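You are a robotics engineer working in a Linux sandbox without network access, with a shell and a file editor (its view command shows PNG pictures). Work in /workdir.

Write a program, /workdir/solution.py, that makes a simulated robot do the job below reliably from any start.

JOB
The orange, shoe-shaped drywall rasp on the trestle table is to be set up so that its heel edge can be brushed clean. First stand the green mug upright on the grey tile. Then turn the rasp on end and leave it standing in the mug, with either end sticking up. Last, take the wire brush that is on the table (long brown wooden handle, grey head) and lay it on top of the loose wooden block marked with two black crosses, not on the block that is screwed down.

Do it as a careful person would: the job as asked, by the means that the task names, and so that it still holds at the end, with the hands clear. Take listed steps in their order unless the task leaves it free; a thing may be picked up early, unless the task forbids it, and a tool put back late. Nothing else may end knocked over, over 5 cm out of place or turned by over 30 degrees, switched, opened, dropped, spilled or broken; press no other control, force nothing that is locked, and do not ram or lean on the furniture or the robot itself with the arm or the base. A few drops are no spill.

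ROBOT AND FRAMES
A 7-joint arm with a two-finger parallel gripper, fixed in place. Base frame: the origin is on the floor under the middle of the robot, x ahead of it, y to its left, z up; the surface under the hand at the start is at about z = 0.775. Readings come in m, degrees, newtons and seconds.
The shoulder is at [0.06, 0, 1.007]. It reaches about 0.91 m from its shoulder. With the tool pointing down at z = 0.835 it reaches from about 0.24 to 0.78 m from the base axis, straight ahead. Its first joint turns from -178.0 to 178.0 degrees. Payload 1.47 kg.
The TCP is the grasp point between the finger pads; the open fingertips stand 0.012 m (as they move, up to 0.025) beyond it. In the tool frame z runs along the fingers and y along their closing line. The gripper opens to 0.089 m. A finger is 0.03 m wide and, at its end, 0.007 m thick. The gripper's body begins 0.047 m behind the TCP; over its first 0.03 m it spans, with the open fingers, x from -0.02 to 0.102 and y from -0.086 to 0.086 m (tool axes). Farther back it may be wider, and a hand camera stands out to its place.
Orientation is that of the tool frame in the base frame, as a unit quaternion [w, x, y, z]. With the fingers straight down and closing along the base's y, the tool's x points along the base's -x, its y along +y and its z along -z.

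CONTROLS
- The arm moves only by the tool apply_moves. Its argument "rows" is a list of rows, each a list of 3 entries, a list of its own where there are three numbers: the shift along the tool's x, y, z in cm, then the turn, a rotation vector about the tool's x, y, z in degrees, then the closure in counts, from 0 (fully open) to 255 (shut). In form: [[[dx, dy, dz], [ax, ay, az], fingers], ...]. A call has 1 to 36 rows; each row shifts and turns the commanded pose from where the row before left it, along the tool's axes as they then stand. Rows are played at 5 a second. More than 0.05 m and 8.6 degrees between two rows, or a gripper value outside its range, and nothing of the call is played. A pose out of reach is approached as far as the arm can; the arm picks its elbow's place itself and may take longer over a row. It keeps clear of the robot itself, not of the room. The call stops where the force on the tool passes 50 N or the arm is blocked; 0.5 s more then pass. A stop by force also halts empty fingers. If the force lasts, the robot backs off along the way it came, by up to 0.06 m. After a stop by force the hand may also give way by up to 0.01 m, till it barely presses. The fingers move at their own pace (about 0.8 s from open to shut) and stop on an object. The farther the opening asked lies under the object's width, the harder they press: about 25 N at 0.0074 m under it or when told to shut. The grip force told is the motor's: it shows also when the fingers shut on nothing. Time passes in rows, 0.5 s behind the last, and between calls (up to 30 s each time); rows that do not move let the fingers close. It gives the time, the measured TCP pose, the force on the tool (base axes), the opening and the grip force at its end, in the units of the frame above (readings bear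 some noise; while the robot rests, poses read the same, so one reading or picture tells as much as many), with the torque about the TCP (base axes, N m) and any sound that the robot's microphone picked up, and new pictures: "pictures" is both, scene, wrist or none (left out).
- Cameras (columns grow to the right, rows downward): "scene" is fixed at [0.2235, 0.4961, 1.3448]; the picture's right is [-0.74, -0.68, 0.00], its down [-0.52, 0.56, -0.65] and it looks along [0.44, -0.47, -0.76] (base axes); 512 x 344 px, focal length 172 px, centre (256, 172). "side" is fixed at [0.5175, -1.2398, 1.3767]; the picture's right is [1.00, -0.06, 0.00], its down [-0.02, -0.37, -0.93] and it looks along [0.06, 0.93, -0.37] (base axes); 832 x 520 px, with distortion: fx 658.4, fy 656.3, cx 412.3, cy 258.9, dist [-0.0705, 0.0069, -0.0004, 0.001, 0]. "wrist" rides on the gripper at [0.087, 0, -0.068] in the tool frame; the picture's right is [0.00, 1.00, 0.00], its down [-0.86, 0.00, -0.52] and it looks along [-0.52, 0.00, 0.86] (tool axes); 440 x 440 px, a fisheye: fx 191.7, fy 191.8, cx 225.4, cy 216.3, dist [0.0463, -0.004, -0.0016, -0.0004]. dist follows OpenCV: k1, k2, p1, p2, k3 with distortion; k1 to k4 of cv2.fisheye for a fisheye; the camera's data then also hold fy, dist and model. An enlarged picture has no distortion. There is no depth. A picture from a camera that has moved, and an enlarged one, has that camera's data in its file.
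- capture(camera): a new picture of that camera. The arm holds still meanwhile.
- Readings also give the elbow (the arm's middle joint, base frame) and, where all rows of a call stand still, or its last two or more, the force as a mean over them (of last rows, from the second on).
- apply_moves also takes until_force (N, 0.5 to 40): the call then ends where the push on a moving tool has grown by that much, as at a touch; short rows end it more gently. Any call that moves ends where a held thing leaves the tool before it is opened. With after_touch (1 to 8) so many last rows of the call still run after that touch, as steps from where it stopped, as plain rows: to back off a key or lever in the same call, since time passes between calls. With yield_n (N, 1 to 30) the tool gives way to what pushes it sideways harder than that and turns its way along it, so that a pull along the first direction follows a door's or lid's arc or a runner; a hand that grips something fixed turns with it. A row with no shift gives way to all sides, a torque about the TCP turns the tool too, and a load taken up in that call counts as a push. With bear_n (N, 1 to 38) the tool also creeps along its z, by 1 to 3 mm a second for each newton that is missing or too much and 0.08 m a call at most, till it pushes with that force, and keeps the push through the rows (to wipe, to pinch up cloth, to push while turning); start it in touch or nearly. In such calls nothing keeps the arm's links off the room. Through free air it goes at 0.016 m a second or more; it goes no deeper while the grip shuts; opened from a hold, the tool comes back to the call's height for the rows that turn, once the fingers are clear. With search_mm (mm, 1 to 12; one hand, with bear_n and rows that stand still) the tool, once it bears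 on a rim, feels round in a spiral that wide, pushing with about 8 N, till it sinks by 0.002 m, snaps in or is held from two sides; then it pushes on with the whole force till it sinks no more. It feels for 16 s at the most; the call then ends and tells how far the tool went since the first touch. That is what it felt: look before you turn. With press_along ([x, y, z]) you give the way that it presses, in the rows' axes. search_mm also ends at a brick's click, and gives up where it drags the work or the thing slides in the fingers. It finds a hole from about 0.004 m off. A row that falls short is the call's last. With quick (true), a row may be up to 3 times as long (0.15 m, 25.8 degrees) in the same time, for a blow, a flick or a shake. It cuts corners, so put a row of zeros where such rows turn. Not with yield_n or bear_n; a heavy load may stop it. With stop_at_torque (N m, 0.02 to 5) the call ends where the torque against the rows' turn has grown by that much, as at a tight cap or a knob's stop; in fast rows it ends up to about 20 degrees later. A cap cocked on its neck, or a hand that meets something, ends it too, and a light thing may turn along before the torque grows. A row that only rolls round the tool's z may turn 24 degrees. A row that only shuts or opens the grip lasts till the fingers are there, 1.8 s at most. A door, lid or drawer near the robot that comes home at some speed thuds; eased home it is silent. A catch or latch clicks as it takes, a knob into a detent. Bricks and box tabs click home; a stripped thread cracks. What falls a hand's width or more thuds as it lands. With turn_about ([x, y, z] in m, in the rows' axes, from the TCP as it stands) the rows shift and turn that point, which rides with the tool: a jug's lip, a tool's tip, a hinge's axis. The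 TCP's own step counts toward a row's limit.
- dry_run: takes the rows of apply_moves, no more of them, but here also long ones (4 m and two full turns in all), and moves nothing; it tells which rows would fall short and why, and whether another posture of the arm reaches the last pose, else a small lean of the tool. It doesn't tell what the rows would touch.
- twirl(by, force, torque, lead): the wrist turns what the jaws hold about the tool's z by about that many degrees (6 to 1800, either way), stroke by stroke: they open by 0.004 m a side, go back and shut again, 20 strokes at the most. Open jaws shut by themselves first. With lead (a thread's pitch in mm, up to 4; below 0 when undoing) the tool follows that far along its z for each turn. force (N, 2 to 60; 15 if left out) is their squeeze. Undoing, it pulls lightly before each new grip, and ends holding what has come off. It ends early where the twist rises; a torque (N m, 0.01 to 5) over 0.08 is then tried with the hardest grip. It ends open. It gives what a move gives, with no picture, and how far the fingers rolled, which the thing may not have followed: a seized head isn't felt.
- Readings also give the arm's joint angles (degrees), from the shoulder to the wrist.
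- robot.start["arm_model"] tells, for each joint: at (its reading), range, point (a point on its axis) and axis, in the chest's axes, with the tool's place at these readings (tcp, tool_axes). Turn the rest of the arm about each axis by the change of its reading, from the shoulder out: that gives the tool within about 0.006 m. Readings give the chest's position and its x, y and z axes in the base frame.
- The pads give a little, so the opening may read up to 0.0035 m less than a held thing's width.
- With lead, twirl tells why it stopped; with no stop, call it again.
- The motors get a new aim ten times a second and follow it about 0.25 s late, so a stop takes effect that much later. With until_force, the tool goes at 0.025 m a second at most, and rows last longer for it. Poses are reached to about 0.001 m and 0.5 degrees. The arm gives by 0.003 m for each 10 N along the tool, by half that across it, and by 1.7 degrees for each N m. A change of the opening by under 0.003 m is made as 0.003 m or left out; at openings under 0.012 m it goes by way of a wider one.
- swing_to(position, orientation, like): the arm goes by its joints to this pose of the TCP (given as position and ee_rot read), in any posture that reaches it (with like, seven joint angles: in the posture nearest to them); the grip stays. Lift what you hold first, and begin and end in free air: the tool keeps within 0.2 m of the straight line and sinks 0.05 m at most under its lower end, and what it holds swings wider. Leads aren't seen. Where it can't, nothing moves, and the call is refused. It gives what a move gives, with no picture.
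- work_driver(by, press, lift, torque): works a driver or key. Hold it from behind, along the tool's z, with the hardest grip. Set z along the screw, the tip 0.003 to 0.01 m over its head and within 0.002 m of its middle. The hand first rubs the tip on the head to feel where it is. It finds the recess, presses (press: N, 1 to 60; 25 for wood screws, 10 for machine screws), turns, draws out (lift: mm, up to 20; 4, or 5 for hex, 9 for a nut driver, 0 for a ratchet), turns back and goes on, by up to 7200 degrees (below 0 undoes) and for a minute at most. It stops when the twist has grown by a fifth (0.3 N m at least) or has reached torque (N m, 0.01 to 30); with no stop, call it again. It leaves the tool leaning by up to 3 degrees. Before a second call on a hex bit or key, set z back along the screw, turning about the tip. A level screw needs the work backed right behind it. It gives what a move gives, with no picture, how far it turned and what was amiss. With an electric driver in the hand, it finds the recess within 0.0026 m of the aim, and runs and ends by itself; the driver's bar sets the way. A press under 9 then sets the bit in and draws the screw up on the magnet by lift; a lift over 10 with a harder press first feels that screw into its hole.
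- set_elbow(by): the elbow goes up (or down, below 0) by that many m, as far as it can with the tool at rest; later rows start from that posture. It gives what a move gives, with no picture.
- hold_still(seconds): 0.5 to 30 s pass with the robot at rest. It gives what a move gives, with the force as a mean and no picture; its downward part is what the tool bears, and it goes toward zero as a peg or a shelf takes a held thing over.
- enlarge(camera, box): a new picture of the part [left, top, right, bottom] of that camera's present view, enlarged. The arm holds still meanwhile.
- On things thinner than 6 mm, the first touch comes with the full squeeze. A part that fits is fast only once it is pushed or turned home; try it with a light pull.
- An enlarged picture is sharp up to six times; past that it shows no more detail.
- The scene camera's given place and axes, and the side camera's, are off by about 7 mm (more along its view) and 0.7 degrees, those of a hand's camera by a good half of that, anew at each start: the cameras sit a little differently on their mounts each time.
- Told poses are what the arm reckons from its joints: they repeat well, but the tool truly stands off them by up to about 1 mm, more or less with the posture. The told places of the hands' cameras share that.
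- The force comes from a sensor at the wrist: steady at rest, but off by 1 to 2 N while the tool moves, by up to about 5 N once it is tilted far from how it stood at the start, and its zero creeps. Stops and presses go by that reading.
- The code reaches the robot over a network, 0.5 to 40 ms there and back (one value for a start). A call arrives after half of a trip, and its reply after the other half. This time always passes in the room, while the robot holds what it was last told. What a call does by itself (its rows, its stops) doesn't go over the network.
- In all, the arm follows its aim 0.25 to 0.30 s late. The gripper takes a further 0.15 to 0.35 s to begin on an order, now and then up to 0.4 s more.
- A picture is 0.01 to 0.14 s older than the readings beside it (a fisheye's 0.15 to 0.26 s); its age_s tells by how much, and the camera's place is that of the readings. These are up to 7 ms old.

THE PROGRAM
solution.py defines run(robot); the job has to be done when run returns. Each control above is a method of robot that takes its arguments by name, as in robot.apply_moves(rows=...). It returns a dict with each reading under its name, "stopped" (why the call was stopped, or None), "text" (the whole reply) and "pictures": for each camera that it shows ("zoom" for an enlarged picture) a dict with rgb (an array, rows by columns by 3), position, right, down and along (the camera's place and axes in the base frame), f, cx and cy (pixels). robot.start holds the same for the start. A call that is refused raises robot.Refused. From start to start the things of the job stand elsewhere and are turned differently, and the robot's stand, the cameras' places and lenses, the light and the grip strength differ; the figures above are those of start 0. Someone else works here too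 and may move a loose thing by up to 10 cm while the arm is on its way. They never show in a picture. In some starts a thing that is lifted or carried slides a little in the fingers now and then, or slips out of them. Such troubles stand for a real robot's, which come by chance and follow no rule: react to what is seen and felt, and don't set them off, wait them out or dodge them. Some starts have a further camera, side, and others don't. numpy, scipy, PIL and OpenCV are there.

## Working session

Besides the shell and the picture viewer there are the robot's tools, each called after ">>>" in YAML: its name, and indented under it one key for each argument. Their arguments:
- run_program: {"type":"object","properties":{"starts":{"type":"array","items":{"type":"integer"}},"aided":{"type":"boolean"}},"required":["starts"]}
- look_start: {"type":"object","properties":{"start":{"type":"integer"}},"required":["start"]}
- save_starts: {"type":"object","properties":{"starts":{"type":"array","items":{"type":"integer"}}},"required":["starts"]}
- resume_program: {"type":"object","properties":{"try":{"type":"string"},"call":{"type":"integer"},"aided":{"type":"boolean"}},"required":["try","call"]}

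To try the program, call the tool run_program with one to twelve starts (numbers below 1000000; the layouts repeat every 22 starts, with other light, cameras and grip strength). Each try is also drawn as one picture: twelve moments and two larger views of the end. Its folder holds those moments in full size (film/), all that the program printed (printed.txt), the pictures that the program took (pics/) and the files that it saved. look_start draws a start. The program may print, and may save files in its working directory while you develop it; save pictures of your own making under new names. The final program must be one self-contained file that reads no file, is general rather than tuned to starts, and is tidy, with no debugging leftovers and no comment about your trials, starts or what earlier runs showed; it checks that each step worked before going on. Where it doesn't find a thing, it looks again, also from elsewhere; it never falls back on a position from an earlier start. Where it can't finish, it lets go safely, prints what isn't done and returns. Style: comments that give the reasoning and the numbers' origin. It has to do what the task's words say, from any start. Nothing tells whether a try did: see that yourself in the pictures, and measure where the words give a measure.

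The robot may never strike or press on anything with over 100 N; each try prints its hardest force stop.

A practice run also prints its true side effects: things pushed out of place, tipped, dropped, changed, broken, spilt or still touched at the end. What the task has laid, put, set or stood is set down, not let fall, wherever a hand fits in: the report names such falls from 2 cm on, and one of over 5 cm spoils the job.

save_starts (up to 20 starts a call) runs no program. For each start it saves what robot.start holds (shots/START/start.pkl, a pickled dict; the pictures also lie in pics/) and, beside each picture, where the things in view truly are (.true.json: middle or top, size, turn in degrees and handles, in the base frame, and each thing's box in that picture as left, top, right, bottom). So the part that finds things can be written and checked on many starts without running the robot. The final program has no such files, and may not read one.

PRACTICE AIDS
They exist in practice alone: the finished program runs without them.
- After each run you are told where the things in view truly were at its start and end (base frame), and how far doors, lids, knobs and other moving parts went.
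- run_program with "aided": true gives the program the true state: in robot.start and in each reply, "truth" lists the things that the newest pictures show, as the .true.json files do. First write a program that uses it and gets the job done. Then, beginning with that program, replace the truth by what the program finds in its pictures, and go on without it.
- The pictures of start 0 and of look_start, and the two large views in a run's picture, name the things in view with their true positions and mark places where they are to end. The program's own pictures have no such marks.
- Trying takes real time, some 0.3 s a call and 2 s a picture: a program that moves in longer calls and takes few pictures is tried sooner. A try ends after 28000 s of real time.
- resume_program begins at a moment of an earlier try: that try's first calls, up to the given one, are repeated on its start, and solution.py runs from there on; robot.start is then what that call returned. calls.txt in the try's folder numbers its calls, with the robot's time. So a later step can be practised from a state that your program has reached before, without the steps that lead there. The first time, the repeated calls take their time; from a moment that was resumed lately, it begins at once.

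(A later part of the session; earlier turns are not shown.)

>>> run_program:
  starts: [1,2,3,4,5,6,7,8,9,10]
  aided: true

```text
start 1: the program ran to its end; ended at 377 s after 198 calls; force stops 0; side effects: none; picture: runs/010_start1/film.png
truly, at the start (base frame, m): mug middle [0.256, -0.304, 0.822], turned 17.0 degrees; floor tile middle [0.696, 0.058, 0.779], turned -114.0 degrees; drywall rasp middle [0.863, -0.046, 0.798], turned -38.0 degrees; wire brush middle [0.276, -0.43, 0.788], turned 51.0 degrees; marked block middle [0.615, -0.629, 0.794], turned -35.0 degrees
truly, at the end (base frame, m): mug middle [0.694, 0.079, 0.831], turned 54.0 degrees; floor tile middle [0.696, 0.058, 0.779], turned -114.0 degrees; drywall rasp middle [0.682, 0.056, 0.857], turned 77.0 degrees; wire brush middle [0.63, -0.633, 0.826], turned 146.0 degrees; marked block middle [0.615, -0.629, 0.794], turned -35.0 degrees; first cleat screw middle [0.799, -0.12, 0.819], slid to 0.0 (shut 0.0, open 0.01); wire nut middle [0.626, -0.23, 0.788], turned -45.0 degrees; wire nut middle [0.675, -0.244, 0.788], turned -45.0 degrees; screwdriver middle [0.972, -0.003, 0.787], turned -43.0 degrees; screw gun chuck middle [0.644, -0.295, 0.807], turned to -0.0 degrees (shut 0.0, open 360.0)
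truly, parts that move: screw gun chuck turns from 0 (shut) to 360 (open) degrees: -0 at the start, -0 to -0 on the way, -0 at the end; screw gun direction switch slides from 0 (shut) to 8 (open) mm: 0 at the start, 0 to 0 on the way, 0 at the end; screw gun trigger slides from 0 (shut) to 8 (open) mm: -0 at the start, -0 to -0 on the way, -0 at the end; pack six release button turns from 0 (shut) to 12 (open) degrees: -0 at the start, -0 to -0 on the way, -0 at the end; table charger switch turns from 0 (shut) to 52 (open) degrees: -0 at the start, -0 to -0 on the way, -0 at the end; pack five release button turns from 0 (shut) to 12 (open) degrees: -0 at the start, -0 to -0 on the way, -0 at the end; first cleat screw slides from 0 (shut) to 10 (open) mm: 0 at the start, 0 to 0 on the way, 0 at the end; second cleat screw slides from 0 (shut) to 10 (open) mm: 0 at the start, 0 to 0 on the way, 0 at the end
Trying again: the rasp did not come to bear at the right height.
Trying again: the rasp slipped out of the fingers.
Trying again: the rasp slipped out of the fingers.

start 2: the program ran to its end; ended at 313 s after 161 calls; force stops 0; side effects: none; picture: runs/010_start2/film.png
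truly, at the start (base frame, m): mug middle [0.385, -0.148, 0.822], turned 64.0 degrees; floor tile middle [0.672, 0.104, 0.779], turned 26.0 degrees; drywall rasp middle [0.792, -0.027, 0.798], turned 33.0 degrees; wire brush middle [0.204, -0.427, 0.788], turned -43.0 degrees; marked block middle [0.632, -0.656, 0.794], turned -46.0 degrees; screw gun middle [0.588, -0.389, 0.809], turned 30.0 degrees; screw gun direction switch middle [0.584, -0.374, 0.812], slid to 0.0 (shut 0.0, open 0.008); wire nut middle [0.626, -0.23, 0.788], turned -45.0 degrees; screw gun chuck middle [0.644, -0.295, 0.807], turned to -0.0 degrees (shut 0.0, open 360.0); carpenter pencil middle [0.417, -0.417, 0.779], turned 45.0 degrees; screw gun trigger middle [0.607, -0.389, 0.809], slid to -0.0 (shut 0.0, open 0.008); wire nut middle [0.675, -0.244, 0.788], turned -45.0 degrees
truly, at the end (base frame, m): mug middle [0.648, 0.125, 0.831], turned 150.0 degrees; floor tile middle [0.672, 0.104, 0.779], turned 26.0 degrees; drywall rasp middle [0.66, 0.123, 0.857], turned -70.0 degrees; wire brush middle [0.626, -0.646, 0.826], turned -36.0 degrees; marked block middle [0.632, -0.656, 0.794], turned -46.0 degrees; first cleat screw middle [0.799, -0.12, 0.819], slid to 0.0 (shut 0.0, open 0.01); wire nut middle [0.626, -0.23, 0.788], turned -45.0 degrees; screwdriver middle [0.972, -0.003, 0.787], turned -43.0 degrees; wire nut middle [0.675, -0.244, 0.788], turned -45.0 degrees
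truly, parts that move: screw gun direction switch slides from 0 (shut) to 8 (open) mm: 0 at the start, 0 to 0 on the way, 0 at the end; screw gun chuck turns from 0 (shut) to 360 (open) degrees: -0 at the start, -0 to -0 on the way, -0 at the end; screw gun trigger slides from 0 (shut) to 8 (open) mm: -0 at the start, -0 to -0 on the way, -0 at the end; pack six release button turns from 0 (shut) to 12 (open) degrees: -0 at the start, -0 to -0 on the way, -0 at the end; table charger switch turns from 0 (shut) to 52 (open) degrees: -0 at the start, -0 to -0 on the way, -0 at the end; third cleat screw slides from 0 (shut) to 16 (open) mm: -0 at the start, -0 to -0 on the way, -0 at the end; pack five release button turns from 0 (shut) to 12 (open) degrees: -0 at the start, -0 to -0 on the way, -0 at the end; first cleat screw slides from 0 (shut) to 10 (open) mm: 0 at the start, 0 to 0 on the way, 0 at the end

start 3: the program ran to its end; ended at 284 s after 143 calls; force stops 0; side effects: none; picture: runs/010_start3/film.png
truly, at the start (base frame, m): mug middle [0.374, -0.312, 0.822], turned 119.0 degrees; floor tile middle [0.677, 0.036, 0.779], turned -176.0 degrees; drywall rasp middle [0.898, -0.035, 0.798], turned -40.0 degrees; wire brush middle [0.164, -0.414, 0.788], turned -80.0 degrees; marked block middle [0.595, -0.667, 0.794], turned 122.0 degrees; carpenter pencil middle [0.417, -0.417, 0.779], turned 45.0 degrees; battery pack middle [0.357, -0.597, 0.861], turned -135.0 degrees; screw gun middle [0.588, -0.389, 0.809], turned 30.0 degrees; pack six release button middle [0.317, -0.638, 0.86], turned to -0.0 degrees (shut 0.0, open 12.0); screw gun direction switch middle [0.584, -0.374, 0.812], slid to 0.0 (shut 0.0, open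 0.008); chalk line reel middle [0.507, -0.515, 0.792], turned 15.0 degrees; table charger switch middle [0.288, -0.641, 0.837], turned to -0.0 degrees (shut 0.0, open 52.0); table charger middle [0.333, -0.615, 0.803], turned -135.0 degrees; screw gun trigger middle [0.607, -0.389, 0.809], slid to -0.0 (shut 0.0, open 0.008); screw gun chuck middle [0.644, -0.295, 0.807], turned to -0.0 degrees (shut 0.0, open 360.0); wire nut middle [0.626, -0.23, 0.788], turned -45.0 degrees
truly, at the end (base frame, m): mug middle [0.66, 0.042, 0.831], turned 158.0 degrees; floor tile middle [0.677, 0.036, 0.779], turned -176.0 degrees; drywall rasp middle [0.675, 0.027, 0.857], turned 82.0 degrees; wire brush middle [0.586, -0.647, 0.826], turned -28.0 degrees; marked block middle [0.595, -0.667, 0.794], turned 122.0 degrees; second cleat screw middle [0.764, -0.155, 0.819], slid to 0.0 (shut 0.0, open 0.01); first cleat screw middle [0.799, -0.12, 0.819], slid to 0.0 (shut 0.0, open 0.01); wire nut middle [0.626, -0.23, 0.788], turned -45.0 degrees; wire nut middle [0.675, -0.244, 0.788], turned -45.0 degrees; screw gun chuck middle [0.644, -0.295, 0.807], turned to -0.0 degrees (shut 0.0, open 360.0); screwdriver middle [0.972, -0.003, 0.787], turned -43.0 degrees
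truly, parts that move: pack six release button turns from 0 (shut) to 12 (open) degrees: -0 at the start, -0 to -0 on the way, -0 at the end; screw gun direction switch slides from 0 (shut) to 8 (open) mm: 0 at the start, 0 to 0 on the way, 0 at the end; table charger switch turns from 0 (shut) to 52 (open) degrees: -0 at the start, -0 to -0 on the way, -0 at the end; screw gun trigger slides from 0 (shut) to 8 (open) mm: -0 at the start, -0 to -0 on the way, -0 at the end; screw gun chuck turns from 0 (shut) to 360 (open) degrees: -0 at the start, -0 to -0 on the way, -0 at the end; third cleat screw slides from 0 (shut) to 16 (open) mm: -0 at the start, -0 to -0 on the way, -0 at the end; pack five release button turns from 0 (shut) to 12 (open) degrees: -0 at the start, -0 to -0 on the way, -0 at the end; first cleat screw slides from 0 (shut) to 10 (open) mm: 0 at the start, 0 to 0 on the way, 0 at the end

start 4: the program ran to its end; ended at 306 s after 157 calls; force stops 0; side effects: none; picture: runs/010_start4/film.png
truly, at the start (base frame, m): mug middle [0.409, -0.197, 0.822], turned -79.0 degrees; floor tile middle [0.716, 0.071, 0.779], turned -17.0 degrees; drywall rasp middle [0.898, -0.035, 0.798], turned -40.0 degrees; wire brush middle [0.139, -0.491, 0.788], turned -80.0 degrees; marked block middle [0.582, -0.681, 0.794], turned -37.0 degrees; wire nut middle [0.626, -0.23, 0.788], turned -45.0 degrees
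truly, at the end (base frame, m): mug middle [0.722, 0.066, 0.831], turned -29.0 degrees; floor tile middle [0.716, 0.071, 0.779], turned -17.0 degrees; drywall rasp middle [0.707, 0.066, 0.857], turned 92.0 degrees; wire brush middle [0.581, -0.681, 0.826], turned -36.0 degrees; marked block middle [0.582, -0.681, 0.794], turned -37.0 degrees; first cleat screw middle [0.799, -0.12, 0.819], slid to 0.0 (shut 0.0, open 0.01); screwdriver middle [0.972, -0.003, 0.787], turned -43.0 degrees; wire nut middle [0.626, -0.23, 0.788], turned -45.0 degrees; wire nut middle [0.675, -0.244, 0.788], turned -45.0 degrees; screw gun chuck middle [0.644, -0.295, 0.807], turned to -0.0 degrees (shut 0.0, open 360.0); seam tape roll middle [0.955, -0.148, 0.799], turned -45.0 degrees
truly, parts that move: pack six release button turns from 0 (shut) to 12 (open) degrees: -0 at the start, -0 to -0 on the way, -0 at the end; table charger switch turns from 0 (shut) to 52 (open) degrees: -0 at the start, -0 to -0 on the way, -0 at the end; screw gun direction switch slides from 0 (shut) to 8 (open) mm: 0 at the start, 0 to 0 on the way, 0 at the end; screw gun trigger slides from 0 (shut) to 8 (open) mm: -0 at the start, -0 to -0 on the way, -0 at the end; screw gun chuck turns from 0 (shut) to 360 (open) degrees: -0 at the start, -0 to -0 on the way, -0 at the end; third cleat screw slides from 0 (shut) to 16 (open) mm: -0 at the start, -0 to -0 on the way, -0 at the end; pack five release button turns from 0 (shut) to 12 (open) degrees: -0 at the start, -0 to -0 on the way, -0 at the end; first cleat screw slides from 0 (shut) to 10 (open) mm: 0 at the start, 0 to 0 on the way, 0 at the end

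start 5: the program ran to its end; ended at 271 s after 142 calls; force stops 0; side effects: none; picture: runs/010_start5/film.png
truly, at the start (base frame, m): mug middle [0.497, 0.184, 0.822], turned -177.0 degrees; floor tile middle [0.484, 0.416, 0.779], turned -173.0 degrees; drywall rasp middle [0.591, 0.603, 0.798], turned -4.0 degrees; wire brush middle [0.526, -0.278, 0.788], turned 66.0 degrees; marked block middle [0.925, -0.023, 0.794], turned -4.0 degrees; battery pack middle [0.675, -0.17, 0.861], turned -90.0 degrees; carpenter pencil middle [0.59, 0.0, 0.779], turned 90.0 degrees; pack six release button middle [0.675, -0.227, 0.86], turned to -0.0 degrees (shut 0.0, open 12.0); table charger switch middle [0.657, -0.25, 0.837], turned to -0.0 degrees (shut 0.0, open 52.0); table charger middle [0.67, -0.2, 0.803], turned -90.0 degrees; screw gun middle [0.691, 0.141, 0.809], turned 75.0 degrees; chalk line reel middle [0.723, -0.005, 0.792], turned 60.0 degrees; screw gun direction switch middle [0.678, 0.148, 0.812], slid to 0.0 (shut 0.0, open 0.008); screw gun trigger middle [0.704, 0.154, 0.809], slid to -0.0 (shut 0.0, open 0.008)
truly, at the end (base frame, m): mug middle [0.466, 0.404, 0.831], turned -152.0 degrees; floor tile middle [0.484, 0.416, 0.779], turned -173.0 degrees; drywall rasp middle [0.487, 0.405, 0.857], turned 128.0 degrees; wire brush middle [0.902, -0.019, 0.826], turned -5.0 degrees; marked block middle [0.925, -0.023, 0.794], turned -4.0 degrees; second cleat screw middle [0.65, 0.43, 0.819], slid to 0.0 (shut 0.0, open 0.01); wire nut middle [0.605, 0.28, 0.788], turned 0.0 degrees; first cleat screw middle [0.65, 0.48, 0.819], slid to 0.0 (shut 0.0, open 0.01); wire nut middle [0.65, 0.305, 0.788], turned 0.0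 degrees; screw gun chuck middle [0.664, 0.246, 0.807], turned to -0.0 degrees (shut 0.0, open 360.0); screw gun direction switch middle [0.678, 0.148, 0.812], slid to 0.0 (shut 0.0, open 0.008); screw gun middle [0.691, 0.141, 0.809], turned 75.0 degrees; screw gun trigger middle [0.704, 0.154, 0.809], slid to -0.0 (shut 0.0, open 0.008); single wall box middle [0.79, 0.35, 0.81], turned 10.0 degrees
truly, parts that move: pack six release button turns from 0 (shut) to 12 (open) degrees: -0 at the start, -0 to -0 on the way, -0 at the end; table charger switch turns from 0 (shut) to 52 (open) degrees: -0 at the start, -0 to -0 on the way, -0 at the end; screw gun direction switch slides from 0 (shut) to 8 (open) mm: 0 at the start, 0 to 0 on the way, 0 at the end; screw gun trigger slides from 0 (shut) to 8 (open) mm: -0 at the start, -0 to -0 on the way, -0 at the end; screw gun chuck turns from 0 (shut) to 360 (open) degrees: -0 at the start, -0 to -0 on the way, -0 at the end; third cleat screw slides from 0 (shut) to 16 (open) mm: -0 at the start, -0 to -0 on the way, -0 at the end; pack five release button turns from 0 (shut) to 12 (open) degrees: -0 at the start, -0 to -0 on the way, -0 at the end; second cleat screw slides from 0 (shut) to 10 (open) mm: 0 at the start, 0 to 0 on the way, 0 at the end
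Trying again: the arm stopped on its way: out of reach.

start 6: the program ran to its end; ended at 287 s after 151 calls; force stops 0; side effects: none; picture: runs/010_start6/film.png
truly, at the start (base frame, m): mug middle [0.389, -0.141, 0.822], turned 2.0 degrees; floor tile middle [0.532, -0.038, 0.779], turned -151.0 degrees; drywall rasp middle [0.863, 0.006, 0.798], turned 134.0 degrees; wire brush middle [0.304, -0.27, 0.788], turned 109.0 degrees; marked block middle [0.615, -0.629, 0.794], turned -35.0 degrees; screw gun middle [0.588, -0.389, 0.809], turned 30.0 degrees; screw gun direction switch middle [0.584, -0.375, 0.812], slid to 0.0 (shut 0.0, open 0.008); wire nut middle [0.626, -0.23, 0.788], turned -45.0 degrees; screw gun chuck middle [0.643, -0.295, 0.807], turned to -0.0 degrees (shut 0.0, open 360.0); carpenter pencil middle [0.417, -0.417, 0.779], turned 45.0 degrees; screw gun trigger middle [0.607, -0.389, 0.809], slid to -0.0 (shut 0.0, open 0.008)
truly, at the end (base frame, m): mug middle [0.547, -0.03, 0.831], turned 37.0 degrees; floor tile middle [0.532, -0.038, 0.779], turned -151.0 degrees; drywall rasp middle [0.529, -0.051, 0.855], turned -107.0 degrees; wire brush middle [0.628, -0.636, 0.826], turned 145.0 degrees; marked block middle [0.615, -0.629, 0.794], turned -35.0 degrees; wire nut middle [0.626, -0.23, 0.788], turned -45.0 degrees; third cleat screw middle [0.728, -0.191, 0.808], slid to -0.0 (shut 0.0, open 0.016); second cleat screw middle [0.764, -0.156, 0.819], slid to 0.0 (shut 0.0, open 0.01); wire nut middle [0.675, -0.244, 0.788], turned -45.0 degrees; screw gun chuck middle [0.643, -0.295, 0.807], turned to -0.0 degrees (shut 0.0, open 360.0); first cleat screw middle [0.799, -0.12, 0.819], slid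 to 0.0 (shut 0.0, open 0.01); screw gun middle [0.588, -0.389, 0.809], turned 30.0 degrees; screw gun direction switch middle [0.584, -0.375, 0.812], slid to 0.0 (shut 0.0, open 0.008); screw gun trigger middle [0.607, -0.389, 0.809], slid to -0.0 (shut 0.0, open 0.008)
truly, parts that move: screw gun direction switch slides from 0 (shut) to 8 (open) mm: 0 at the start, 0 to 0 on the way, 0 at the end; screw gun chuck turns from 0 (shut) to 360 (open) degrees: -0 at the start, -0 to -0 on the way, -0 at the end; screw gun trigger slides from 0 (shut) to 8 (open) mm: -0 at the start, -0 to -0 on the way, -0 at the end; pack six release button turns from 0 (shut) to 12 (open) degrees: -0 at the start, -0 to -0 on the way, -0 at the end; table charger switch turns from 0 (shut) to 52 (open) degrees: -0 at the start, -0 to -0 on the way, -0 at the end; third cleat screw slides from 0 (shut) to 16 (open) mm: -0 at the start, -0 to -0 on the way, -0 at the end; pack five release button turns from 0 (shut) to 12 (open) degrees: -0 at the start, -0 to -0 on the way, -0 at the end; second cleat screw slides from 0 (shut) to 10 (open) mm: 0 at the start, 0 to 0 on the way, 0 at the end
Trying again: the mug slipped out of the fingers.

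start 7: the program ran to its end; ended at 586 s after 306 calls; force stops 0; side effects: none; picture: runs/010_start7/film.png
truly, at the start (base frame, m): mug middle [0.395, 0.204, 0.822], turned -124.0 degrees; floor tile middle [0.415, 0.545, 0.779], turned 91.0 degrees; drywall rasp middle [0.635, 0.582, 0.798], turned -177.0 degrees; wire brush middle [0.425, 0.061, 0.788], turned -171.0 degrees; marked block middle [0.941, -0.031, 0.794], turned 171.0 degrees
truly, at the end (base frame, m): mug middle [0.414, 0.528, 0.831], turned -99.0 degrees; floor tile middle [0.415, 0.545, 0.779], turned 91.0 degrees; drywall rasp middle [0.425, 0.537, 0.855], turned -49.0 degrees; wire brush middle [0.918, -0.028, 0.826], turned -150.0 degrees; marked block middle [0.941, -0.031, 0.794], turned 171.0 degrees; first cleat screw middle [0.65, 0.48, 0.819], slid to 0.0 (shut 0.0, open 0.01); second cleat screw middle [0.65, 0.43, 0.819], slid to 0.0 (shut 0.0, open 0.01); wire nut middle [0.605, 0.28, 0.788], turned 0.0 degrees; screwdriver middle [0.69, 0.685, 0.787], turned 2.0 degrees; wire nut middle [0.65, 0.305, 0.788], turned 0.0 degrees; screw gun chuck middle [0.664, 0.246, 0.807], turned to -0.0 degrees (shut 0.0, open 360.0)
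truly, parts that move: screw gun chuck turns from 0 (shut) to 360 (open) degrees: -0 at the start, -0 to -0 on the way, -0 at the end; screw gun direction switch slides from 0 (shut) to 8 (open) mm: 0 at the start, 0 to 0 on the way, 0 at the end; screw gun trigger slides from 0 (shut) to 8 (open) mm: -0 at the start, -0 to -0 on the way, -0 at the end; table charger switch turns from 0 (shut) to 52 (open) degrees: -0 at the start, -0 to -0 on the way, -0 at the end; pack six release button turns from 0 (shut) to 12 (open) degrees: -0 at the start, -0 to -0 on the way, -0 at the end; pack five release button turns from 0 (shut) to 12 (open) degrees: -0 at the start, -0 to -0 on the way, -0 at the end; second cleat screw slides from 0 (shut) to 10 (open) mm: 0 at the start, 0 to 0 on the way, 0 at the end; first cleat screw slides from 0 (shut) to 10 (open) mm: 0 at the start, 0 to 0 on the way, 0 at the end
Trying again: the arm stopped on its way: out of reach.
Trying again: the arm stopped on its way: out of reach.
Trying again: the arm stopped on its way: out of reach.
Trying again: the arm stopped on its way: out of reach.
Trying again: the arm stopped on its way: out of reach.
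Trying again: the mug is no longer where it was.
solution.py:1421: RuntimeWarning: invalid value encountered in arccos
  note('inhand',k,f"t={o['t']:.1f} d(tool)={np.round((np.array(t['centre'])-c)@T.R*1000).tolist()} tilt {t['tilt']} vs {np.degrees(np.arccos(F.R[2,2])):.0f} foot {t['foot_top_z'][0]:.3f} w {o['width']} F {o['wrist_force']} T {o['torque']}")
Trying again: the rasp slipped out of the fingers.

start 8: the program ran to its end; ended at 283 s after 146 calls; force stops 0; side effects: none; picture: runs/010_start8/film.png
truly, at the start (base frame, m): mug middle [0.41, 0.268, 0.822], turned -72.0 degrees; floor tile middle [0.433, 0.506, 0.779], turned -32.0 degrees; drywall rasp middle [0.618, 0.596, 0.798], turned -143.0 degrees; wire brush middle [0.442, -0.028, 0.788], turned -118.0 degrees; marked block middle [0.882, -0.063, 0.794], turned -11.0 degrees; carpenter pencil middle [0.59, 0.0, 0.779], turned 90.0 degrees
truly, at the end (base frame, m): mug middle [0.422, 0.481, 0.831], turned -88.0 degrees; floor tile middle [0.433, 0.506, 0.779], turned -32.0 degrees; drywall rasp middle [0.428, 0.49, 0.855], turned -54.0 degrees; wire brush middle [0.886, -0.062, 0.826], turned -170.0 degrees; marked block middle [0.882, -0.063, 0.794], turned -11.0 degrees; second cleat screw middle [0.65, 0.43, 0.819], slid to 0.0 (shut 0.0, open 0.01); first cleat screw middle [0.65, 0.48, 0.819], slid to 0.0 (shut 0.0, open 0.01); wire nut middle [0.605, 0.28, 0.788], turned 0.0 degrees; wire nut middle [0.65, 0.305, 0.788], turned 0.0 degrees; screw gun chuck middle [0.664, 0.246, 0.807], turned to -0.0 degrees (shut 0.0, open 360.0); screwdriver middle [0.69, 0.685, 0.787], turned 2.0 degrees
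truly, parts that move: screw gun direction switch slides from 0 (shut) to 8 (open) mm: 0 at the start, 0 to 0 on the way, 0 at the end; screw gun chuck turns from 0 (shut) to 360 (open) degrees: -0 at the start, -0 to -0 on the way, -0 at the end; screw gun trigger slides from 0 (shut) to 8 (open) mm: -0 at the start, -0 to -0 on the way, -0 at the end; third cleat screw slides from 0 (shut) to 16 (open) mm: -0 at the start, -0 to -0 on the way, -0 at the end; pack six release button turns from 0 (shut) to 12 (open) degrees: -0 at the start, -0 to -0 on the way, -0 at the end; table charger switch turns from 0 (shut) to 52 (open) degrees: -0 at the start, -0 to -0 on the way, -0 at the end; pack five release button turns from 0 (shut) to 12 (open) degrees: -0 at the start, -0 to -0 on the way, -0 at the end; first cleat screw slides from 0 (shut) to 10 (open) mm: 0 at the start, 0 to 0 on the way, 0 at the end

start 9: the program ran to its end; ended at 308 s after 155 calls; force stops 0; side effects: none; picture: runs/010_start9/film.png
truly, at the start (base frame, m): mug middle [0.415, -0.311, 0.822], turned 50.0 degrees; floor tile middle [0.672, 0.132, 0.779], turned 56.0 degrees; drywall rasp middle [0.824, -0.01, 0.798], turned -41.0 degrees; wire brush middle [0.151, -0.401, 0.788], turned -170.0 degrees; marked block middle [0.615, -0.629, 0.794], turned -35.0 degrees; battery pack middle [0.357, -0.597, 0.861], turned -135.0 degrees; pack six release button middle [0.317, -0.638, 0.86], turned to -0.0 degrees (shut 0.0, open 12.0); table charger switch middle [0.288, -0.641, 0.837], turned to -0.0 degrees (shut 0.0, open 52.0); carpenter pencil middle [0.417, -0.417, 0.779], turned 45.0 degrees; table charger middle [0.333, -0.615, 0.803], turned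 -135.0 degrees; chalk line reel middle [0.507, -0.515, 0.792], turned 15.0 degrees; screw gun middle [0.588, -0.389, 0.809], turned 30.0 degrees
truly, at the end (base frame, m): mug middle [0.649, 0.15, 0.831], turned 145.0 degrees; floor tile middle [0.672, 0.132, 0.779], turned 56.0 degrees; drywall rasp middle [0.665, 0.131, 0.857], turned 92.0 degrees; wire brush middle [0.629, -0.636, 0.826], turned 135.0 degrees; marked block middle [0.615, -0.629, 0.794], turned -35.0 degrees; first cleat screw middle [0.799, -0.12, 0.819], slid to 0.0 (shut 0.0, open 0.01); screwdriver middle [0.972, -0.003, 0.787], turned -43.0 degrees; wire nut middle [0.626, -0.23, 0.788], turned -45.0 degrees
truly, parts that move: pack six release button turns from 0 (shut) to 12 (open) degrees: -0 at the start, -0 to -0 on the way, -0 at the end; table charger switch turns from 0 (shut) to 52 (open) degrees: -0 at the start, -0 to -0 on the way, -0 at the end; screw gun direction switch slides from 0 (shut) to 8 (open) mm: 0 at the start, 0 to 0 on the way, 0 at the end; screw gun trigger slides from 0 (shut) to 8 (open) mm: -0 at the start, -0 to -0 on the way, -0 at the end; screw gun chuck turns from 0 (shut) to 360 (open) degrees: -0 at the start, -0 to -0 on the way, -0 at the end; third cleat screw slides from 0 (shut) to 16 (open) mm: -0 at the start, -0 to -0 on the way, -0 at the end; pack five release button turns from 0 (shut) to 12 (open) degrees: -0 at the start, -0 to -0 on the way, -0 at the end; first cleat screw slides from 0 (shut) to 10 (open) mm: 0 at the start, 0 to 0 on the way, 0 at the end
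Trying again: the arm stopped on its way: out of reach.

start 10: the program ran to its end; ended at 291 s after 155 calls; force stops 0; side effects: none; picture: runs/010_start10/film.png
truly, at the start (base frame, m): mug middle [0.422, -0.13, 0.822], turned -92.0 degrees; floor tile middle [0.546, 0.004, 0.779], turned -43.0 degrees; drywall rasp middle [0.838, -0.029, 0.798], turned -34.0 degrees; wire brush middle [0.163, -0.501, 0.788], turned 87.0 degrees; marked block middle [0.606, -0.661, 0.794], turned 142.0 degrees; battery pack middle [0.357, -0.597, 0.861], turned -135.0 degrees; carpenter pencil middle [0.417, -0.417, 0.779], turned 45.0 degrees; table charger switch middle [0.288, -0.641, 0.837], turned to -0.0 degrees (shut 0.0, open 52.0); table charger middle [0.333, -0.615, 0.803], turned -135.0 degrees; chalk line reel middle [0.507, -0.515, 0.792], turned 15.0 degrees; screw gun middle [0.588, -0.389, 0.809], turned 30.0 degrees; screw gun direction switch middle [0.584, -0.374, 0.812], slid to 0.0 (shut 0.0, open 0.008); screw gun trigger middle [0.607, -0.389, 0.809], slid to -0.0 (shut 0.0, open 0.008)
truly, at the end (base frame, m): mug middle [0.562, -0.008, 0.831], turned -37.0 degrees; floor tile middle [0.546, 0.004, 0.779], turned -43.0 degrees; drywall rasp middle [0.547, -0.005, 0.857], turned 88.0 degrees; wire brush middle [0.607, -0.663, 0.826], turned 141.0 degrees; marked block middle [0.606, -0.661, 0.794], turned 142.0 degrees; wire nut middle [0.626, -0.23, 0.788], turned -45.0 degrees; second cleat screw middle [0.764, -0.155, 0.819], slid to 0.0 (shut 0.0, open 0.01); wire nut middle [0.675, -0.244, 0.788], turned -45.0 degrees; first cleat screw middle [0.799, -0.12, 0.819], slid to 0.0 (shut 0.0, open 0.01); screw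 gun chuck middle [0.644, -0.295, 0.807], turned to -0.0 degrees (shut 0.0, open 360.0); screw gun direction switch middle [0.584, -0.374, 0.812], slid to 0.0 (shut 0.0, open 0.008); screw gun middle [0.588, -0.389, 0.809], turned 30.0 degrees
truly, parts that move: table charger switch turns from 0 (shut) to 52 (open) degrees: -0 at the start, -0 to -0 on the way, -0 at the end; screw gun direction switch slides from 0 (shut) to 8 (open) mm: 0 at the start, 0 to 0 on the way, 0 at the end; screw gun trigger slides from 0 (shut) to 8 (open) mm: -0 at the start, -0 to -0 on the way, -0 at the end; pack six release button turns from 0 (shut) to 12 (open) degrees: -0 at the start, -0 to -0 on the way, -0 at the end; screw gun chuck turns from 0 (shut) to 360 (open) degrees: -0 at the start, -0 to -0 on the way, -0 at the end; third cleat screw slides from 0 (shut) to 16 (open) mm: -0 at the start, -0 to -0 on the way, -0 at the end; first cleat screw slides from 0 (shut) to 10 (open) mm: 0 at the start, 0 to 0 on the way, 0 at the end; second cleat screw slides from 0 (shut) to 10 (open) mm: 0 at the start, 0 to 0 on the way, 0 at the end
Trying again: the mug slipped out of the fingers.
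```

```bash
cd /workdir && wc -l src/*.py dev/*.py && cat src/50_arm.py
```

```text
  147 src/10_geometry.py
  146 src/20_view.py
   50 src/25_outline.py
   62 src/27_calibration.py
  141 src/30_stereo.py
  185 src/40_things.py
   77 src/50_arm.py
  188 src/55_eyes.py
  384 src/60_job.py
   32 dev/base.py
   22 dev/cam.py
   30 dev/e1.py
   31 dev/e2.py
   52 dev/e3.py
   49 dev/e4.py
   22 dev/e5.py
   52 dev/log.py
 1670 total


# ---------------------------------------------------------------------- arm

class Setback(Exception):
    """A step did not go as planned; it is tried afresh from a new look."""


class NoRoom(Setback):
    """No pose will do."""


class Failure(Exception):
    """The job can't go on."""


class Arm:
    """Moves the tool through poses in the base frame."""

    def __init__(self, robot):
        self.robot, self.closure = robot, 0
        self.note(robot.start)

    def note(self, reply):
        w, x, y, z = reply["ee_rot"]
        axes = Rotation.from_quat([x, y, z, w]).as_matrix() * [1, -1, -1]
        heading, roll, pitch = Rotation.from_matrix(axes).as_euler("ZXY", degrees=True)
        self.pose = make_pose(reply["position"], heading, -pitch, roll)
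        self.opening, self.reply = reply["width"], reply

    @property
    def tool(self):
        return tool_frame(self.pose)

    def rows(self, poses):
        axes = tool_axes(poses)
        shifts = np.einsum("nij,ni->nj", axes[:-1], np.diff(poses[:, :3], axis=0)) * 100
        turns = Rotation.from_matrix(axes[:-1].swapaxes(1, 2) @ axes[1:]).as_rotvec(degrees=True)
        return [[shift.tolist(), turn.tolist(), self.closure] for shift, turn in zip(shifts, turns)]

    def move(self, *way, step=0.04, turn=7.0, **guard):
        """Goes through the waypoints; False if the robot stopped short. Two still
        rows at the end let the arm, which lags by 0.3 s, come to rest."""
        poses = between([self.pose, *way], step, turn)
        rows = self.rows(np.vstack([poses, poses[-1], poses[-1]]))
        for first in range(0, len(rows), 36):
            self.note(self.robot.apply_moves(rows=rows[first:first + 36], **guard))
            if self.reply["stopped"]:
                return False
        if np.linalg.norm(self.pose[:3] - way[-1][:3]) > 0.003: note("SHORT", self.pose - way[-1], self.reply)
        return np.linalg.norm(self.pose[:3] - way[-1][:3]) < 0.006

    def can_follow(self, way):
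        """Whether the robot's own check finds a way within reach and joint limits."""
        poses = between([self.pose, *way], 0.05, 12.0)
        poses = poses[np.unique(np.linspace(0, len(poses) - 1, 36).round().astype(int))]
        try:
            reply = self.robot.dry_run(rows=self.rows(poses))
        except self.robot.Refused:
            return False
        note("dry", reply)
        return not reply.get("would fall short")

    def set_opening(self, opening):
        self.closure = int(np.clip(round(255 * (1 - opening / OPEN)), 0, 255))
        self.note(self.robot.apply_moves(rows=[[[0, 0, 0], [0, 0, 0], self.closure]] * 3))

    @property
    def twisted(self):
        """Whether the first joint has wandered off, as it can when the upper arm passes the vertical."""
        return abs(self.reply["joint angles"][0] - bearing(self.pose)) > 50

    def swing(self, pose):
        """Goes by the joints into the plain posture: elbow up, wrist unrolled."""
        x, y, z, w = Rotation.from_matrix(tool_axes(pose)).as_quat()
        self.note(self.robot.swing_to(position=pose[:3].tolist(), orientation=[w, x, y, z],
                                      like=[float(bearing(pose)), 0, 0, 110, 0, 40, 0]))
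```

```bash
cd /workdir && cat src/55_eyes.py
```

```text
# ------------------------------------------------------------------ looking

def hand_points(opening):
    """Points of the fingers' ends, and of the rest of the hand with the wrist,
    whose last link may stand out 0.12 m to any side."""
    parts = hand_parts(opening)
    wrist = [disc(0.045, -0.15, -0.20, -0.28, corners=12), disc(0.08, -WRIST_BACK), disc(0.12, -WRIST_BACK)]
    return (spread_points(parts[0:2] + parts[3:5], 0.007),
            np.vstack([spread_points([parts[2]] + parts[5:], 0.016), *wrist]))


def placed(points, poses):
    """Points of the tool frame at each of many poses."""
    return poses[:, None, :3] + points @ tool_axes(poses).swapaxes(1, 2)


class Bench:
    """What is known of the table, and the moves and looks that keep it up to date."""

    FOUND = 0.7         # a thing in plain view rates 0.8 to 1, a look-alike up to 0.6
    UNMEASURED = 0.16   # height allowed for where the relief is unknown

    def __init__(self, robot):
        self.arm, self.relief = Arm(robot), Relief()
        self.white = white_of(robot.start["pictures"]["wrist"])
        self.correction = None
        self.leads = {}         # thing: places where it may be
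        self.places = {}        # thing: its frame, as last seen
        self.studied = []       # places round which the relief has been measured
        self.fallen = set()     # things that may lie otherwise than at first
        self.load = None        # the Hold on what is in the fingers

    def solids(self, *but):
        return [frame(solid) for thing, frame in self.places.items() if thing not in but for solid in thing.solids]

    def base_under(self, thing, place):
        """The height at which a thing rests there: on the tile, on the block or on the table."""
        for support in {TILE, BLOCK} & set(self.places) - {thing}:
            extent = support.solids[0].max(0)
            if np.all(np.abs(self.places[support].inverse()(place)[:2]) < extent[:2]):
                return TABLE + extent[2]
        return TABLE

    def route(self, goal, gap=0.025):
        """A way to a pose, as straight and as low as reach and relief allow."""
        way = between([self.arm.pose, goal], 0.025, 6.0)
        points = np.vstack(hand_points(self.arm.opening) + ((self.load.points(),) if self.load else ()))
        heights = self.relief.with_solids(self.solids(), self.UNMEASURED)
        heights = cv2.dilate(heights, cv2.getStructuringElement(cv2.MORPH_ELLIPSE, (13, 13)))
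        ends = way[[0, -1]]
        for _ in range(3):
            # Between its ends the way keeps off the robot's own column and within reach.
            inner = way[1:-1]
            inner[:, :2] *= np.maximum(0.34 / radius(inner), 1)[:, None]
            for _ in range(25 * (len(inner) > 0)):
                inner[spare_reach(inner) < 0.008, :2] *= 0.99
            cloud = placed(points, way)
            needed = way[:, 2] + np.max(TABLE + heights[self.relief.grid.index(cloud)] + gap - cloud[..., 2], axis=1)
            # Each rise starts a step early and falls off by 25 mm a step.
            steps = np.abs(np.subtract.outer(*[np.arange(len(way))] * 2))
            way[:, 2] = np.maximum(way[:, 2], np.max(needed - 0.025 * (steps - 1).clip(0), axis=1))
        return [*way, ends[1]]

    def travel(self, goal):
        if not self.arm.move(*self.route(goal), step=0.03 if self.load else 0.045):
            self.check_load()
            raise Setback(f"the arm stopped on its way: {self.arm.reply['stopped'] or 'out of reach'}")
        self.check_load()

    def check_load(self):
        if self.load and self.arm.opening < self.load.width - 0.005:
            thing, frame = self.load.thing, self.arm.tool * self.load.frame
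            self.leads[thing], self.load = [frame.p], None
            self.fallen.add(thing)
            raise Setback(f"the {thing.name} slipped out of the fingers")

    def look(self):
        picture = self.arm.robot.capture(camera="wrist")["pictures"]["wrist"]
        view = View(picture, self.arm.tool, self.arm.opening, self.white, self.correction)
        if self.load:
            note("hold", self.load)
            view.hide([(view.tool * self.load.frame)(solid) for solid in self.load.thing.solids], 6)
        return view

    def look_from(self, spot, height, turn=0.0):
        """Looks down from a height over a spot, leaning no more than reach needs:
        the less the lean, the less the fingers hide."""
        eye = towards(bearing(spot)) * np.clip(radius(spot), 0.42, 0.84) + (TABLE + height) * UP
        poses = np.array([make_pose(eye, bearing(eye) + turn, lean, point=CAMERA) for lean in range(14, 46, 2)])
        self.travel(poses[np.argmax(spare_reach(poses) > 0.02)])
        return self.look()

    def straighten_arm(self):
        """Takes the plain posture, high over the table."""
        out = bearing(self.arm.pose)
        pose = make_pose(0.47 * towards(out) + (TABLE + 0.385) * UP, out, 14, point=CAMERA)
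        if self.arm.pose[2] < pose[2] - 0.03:
            self.arm.move(*self.route(pose))
        self.arm.swing(pose)

    def survey(self):
        """Looks over the half circle ahead, and farther out wherever there is
        table, and notes where each thing may be."""
        angles = np.linspace(90, -90, 9) * (1 if bearing(self.arm.pose) > 0 else -1)
        views = [self.look_from(0.47 * towards(angle), 0.385, 20 * (-1) ** n) for n, angle in enumerate(angles)]
        for angle in np.linspace(angles[-1], angles[0], 11):
            strip = np.linspace(0.6, 0.9, 30)[:, None] * towards(angle) + TABLE * UP
            view = min(views[:len(angles)], key=lambda v: radius(v.told.p - strip[0]))
            if share(view, strip, is_table) > 0.2:
                views.append(self.look_from(0.80 * towards(angle), 0.37))
        if self.correction is None:
            self.correction = camera_correction(views)
            for view in views:
                view.camera = view.told * self.correction
        for thing in THINGS:
            if thing in self.places:
                continue
            sightings = [self.rate(thing, guess, view) for view in views
                         for guess in self.guesses(thing, view, view.camera.p, 0.3)]
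            spots, ratings = np.array([s[0].p for s in sightings]), np.array([s[1] for s in sightings])
            # What lies on the table shows at the same spot in every view; the floor's clutter doesn't.
            apart = radius(spots[:, None] - spots)
            weights = (apart < 0.02) @ ratings ** 3 + 0.01 * ratings
            self.leads[thing] = []
            while len(self.leads[thing]) < 3 and weights.max() > 0.05:
                best = weights.argmax()
                self.leads[thing].append(spots[best])
                weights[apart[best] < 0.08] = 0

    def guesses(self, thing, view, place, within):
        rests = thing.rests if thing in self.fallen else thing.rests[:1]
        return [guess for rest in rests for guess in thing.guesses(view, Grid.around(place, within, 0.003), rest)]

    def rate(self, thing, guess, view):
        """A guess fitted to a view, and its rating (0 to 1)."""
        frame, support = thing.settle(thing.lying(guess, self.base_under(thing, guess.p)), view)
        return frame, support * thing.likeness(frame, view)

    def spot(self, thing, view, near, within=0.14):
        """Finds a thing near a place in one view and notes it; None if it isn't to be seen."""
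        last = self.places.get(thing)
        guesses = [guess for guess in self.guesses(thing, view, near, within + 0.01 + thing.size)
                   if radius(guess.p - near) < within and not (last and apart(guess, last, thing) < 0.01)]
        sightings = [self.rate(thing, guess, view) for guess in guesses + [last] * bool(last)]
        frame, rating = max(sightings, key=lambda sighting: sighting[1], default=(None, 0))
        note("spot", thing, frame, rating)
        if rating < self.FOUND:
            # From close by, gloss, shade and the hand can spoil a thing's looks. Where it was
            # seen last, its outline is proof enough: what has moved off leaves under 0.4.
            frame, support = thing.settle(last, view, 0.004) if last else (None, 0)
            if last: note("spot", thing, frame, support, "outline")
            if support < 0.55:
                return None
        self.places[thing], self.leads[thing] = frame, [frame.p]
        self.relief.forget(frame(solid) for solid in thing.solids)
        return frame

    def find(self, thing):
        """Looks at a thing from above. If it isn't where it was, looks round
        that place and then over the whole table again."""
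        for attempt in range(3):
            if attempt:
                self.places.pop(thing, None)
                self.survey()
            for lead in self.leads[thing]:
                out, left = towards(bearing(lead)), towards(bearing(lead) + 90)
                for shift in (-0.03 * out, 0.09 * left - 0.08 * out, -0.09 * left - 0.08 * out):
                    frame = self.spot(thing, self.look_from(lead + shift, 0.31), lead, 0.2)
                    if frame:
                        return frame
        raise Failure(f"the {thing.name} is nowhere to be seen")

    def study(self, thing):
        """Finds a thing and measures the relief round it, from the corners of an 8 cm square."""
        place = self.find(thing).p
        if all(radius(place - old) > 0.05 for old in self.studied):
            out, left = towards(bearing(place)), towards(bearing(place) + 90)
            middle = out * np.clip(radius(place) - 0.05, 0.46, 0.80)
            views = [self.look_from(middle + 0.04 * (a * out + b * left), 0.31)
                     for a, b in ((1, 1), (-1, 1), (-1, -1), (1, -1))]
            self.relief.measure(views, place)
            self.relief.forget(self.solids())
            self.studied.append(place)
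            if not self.spot(thing, views[-1], place):
                self.find(thing)
        return self.places[thing]
```

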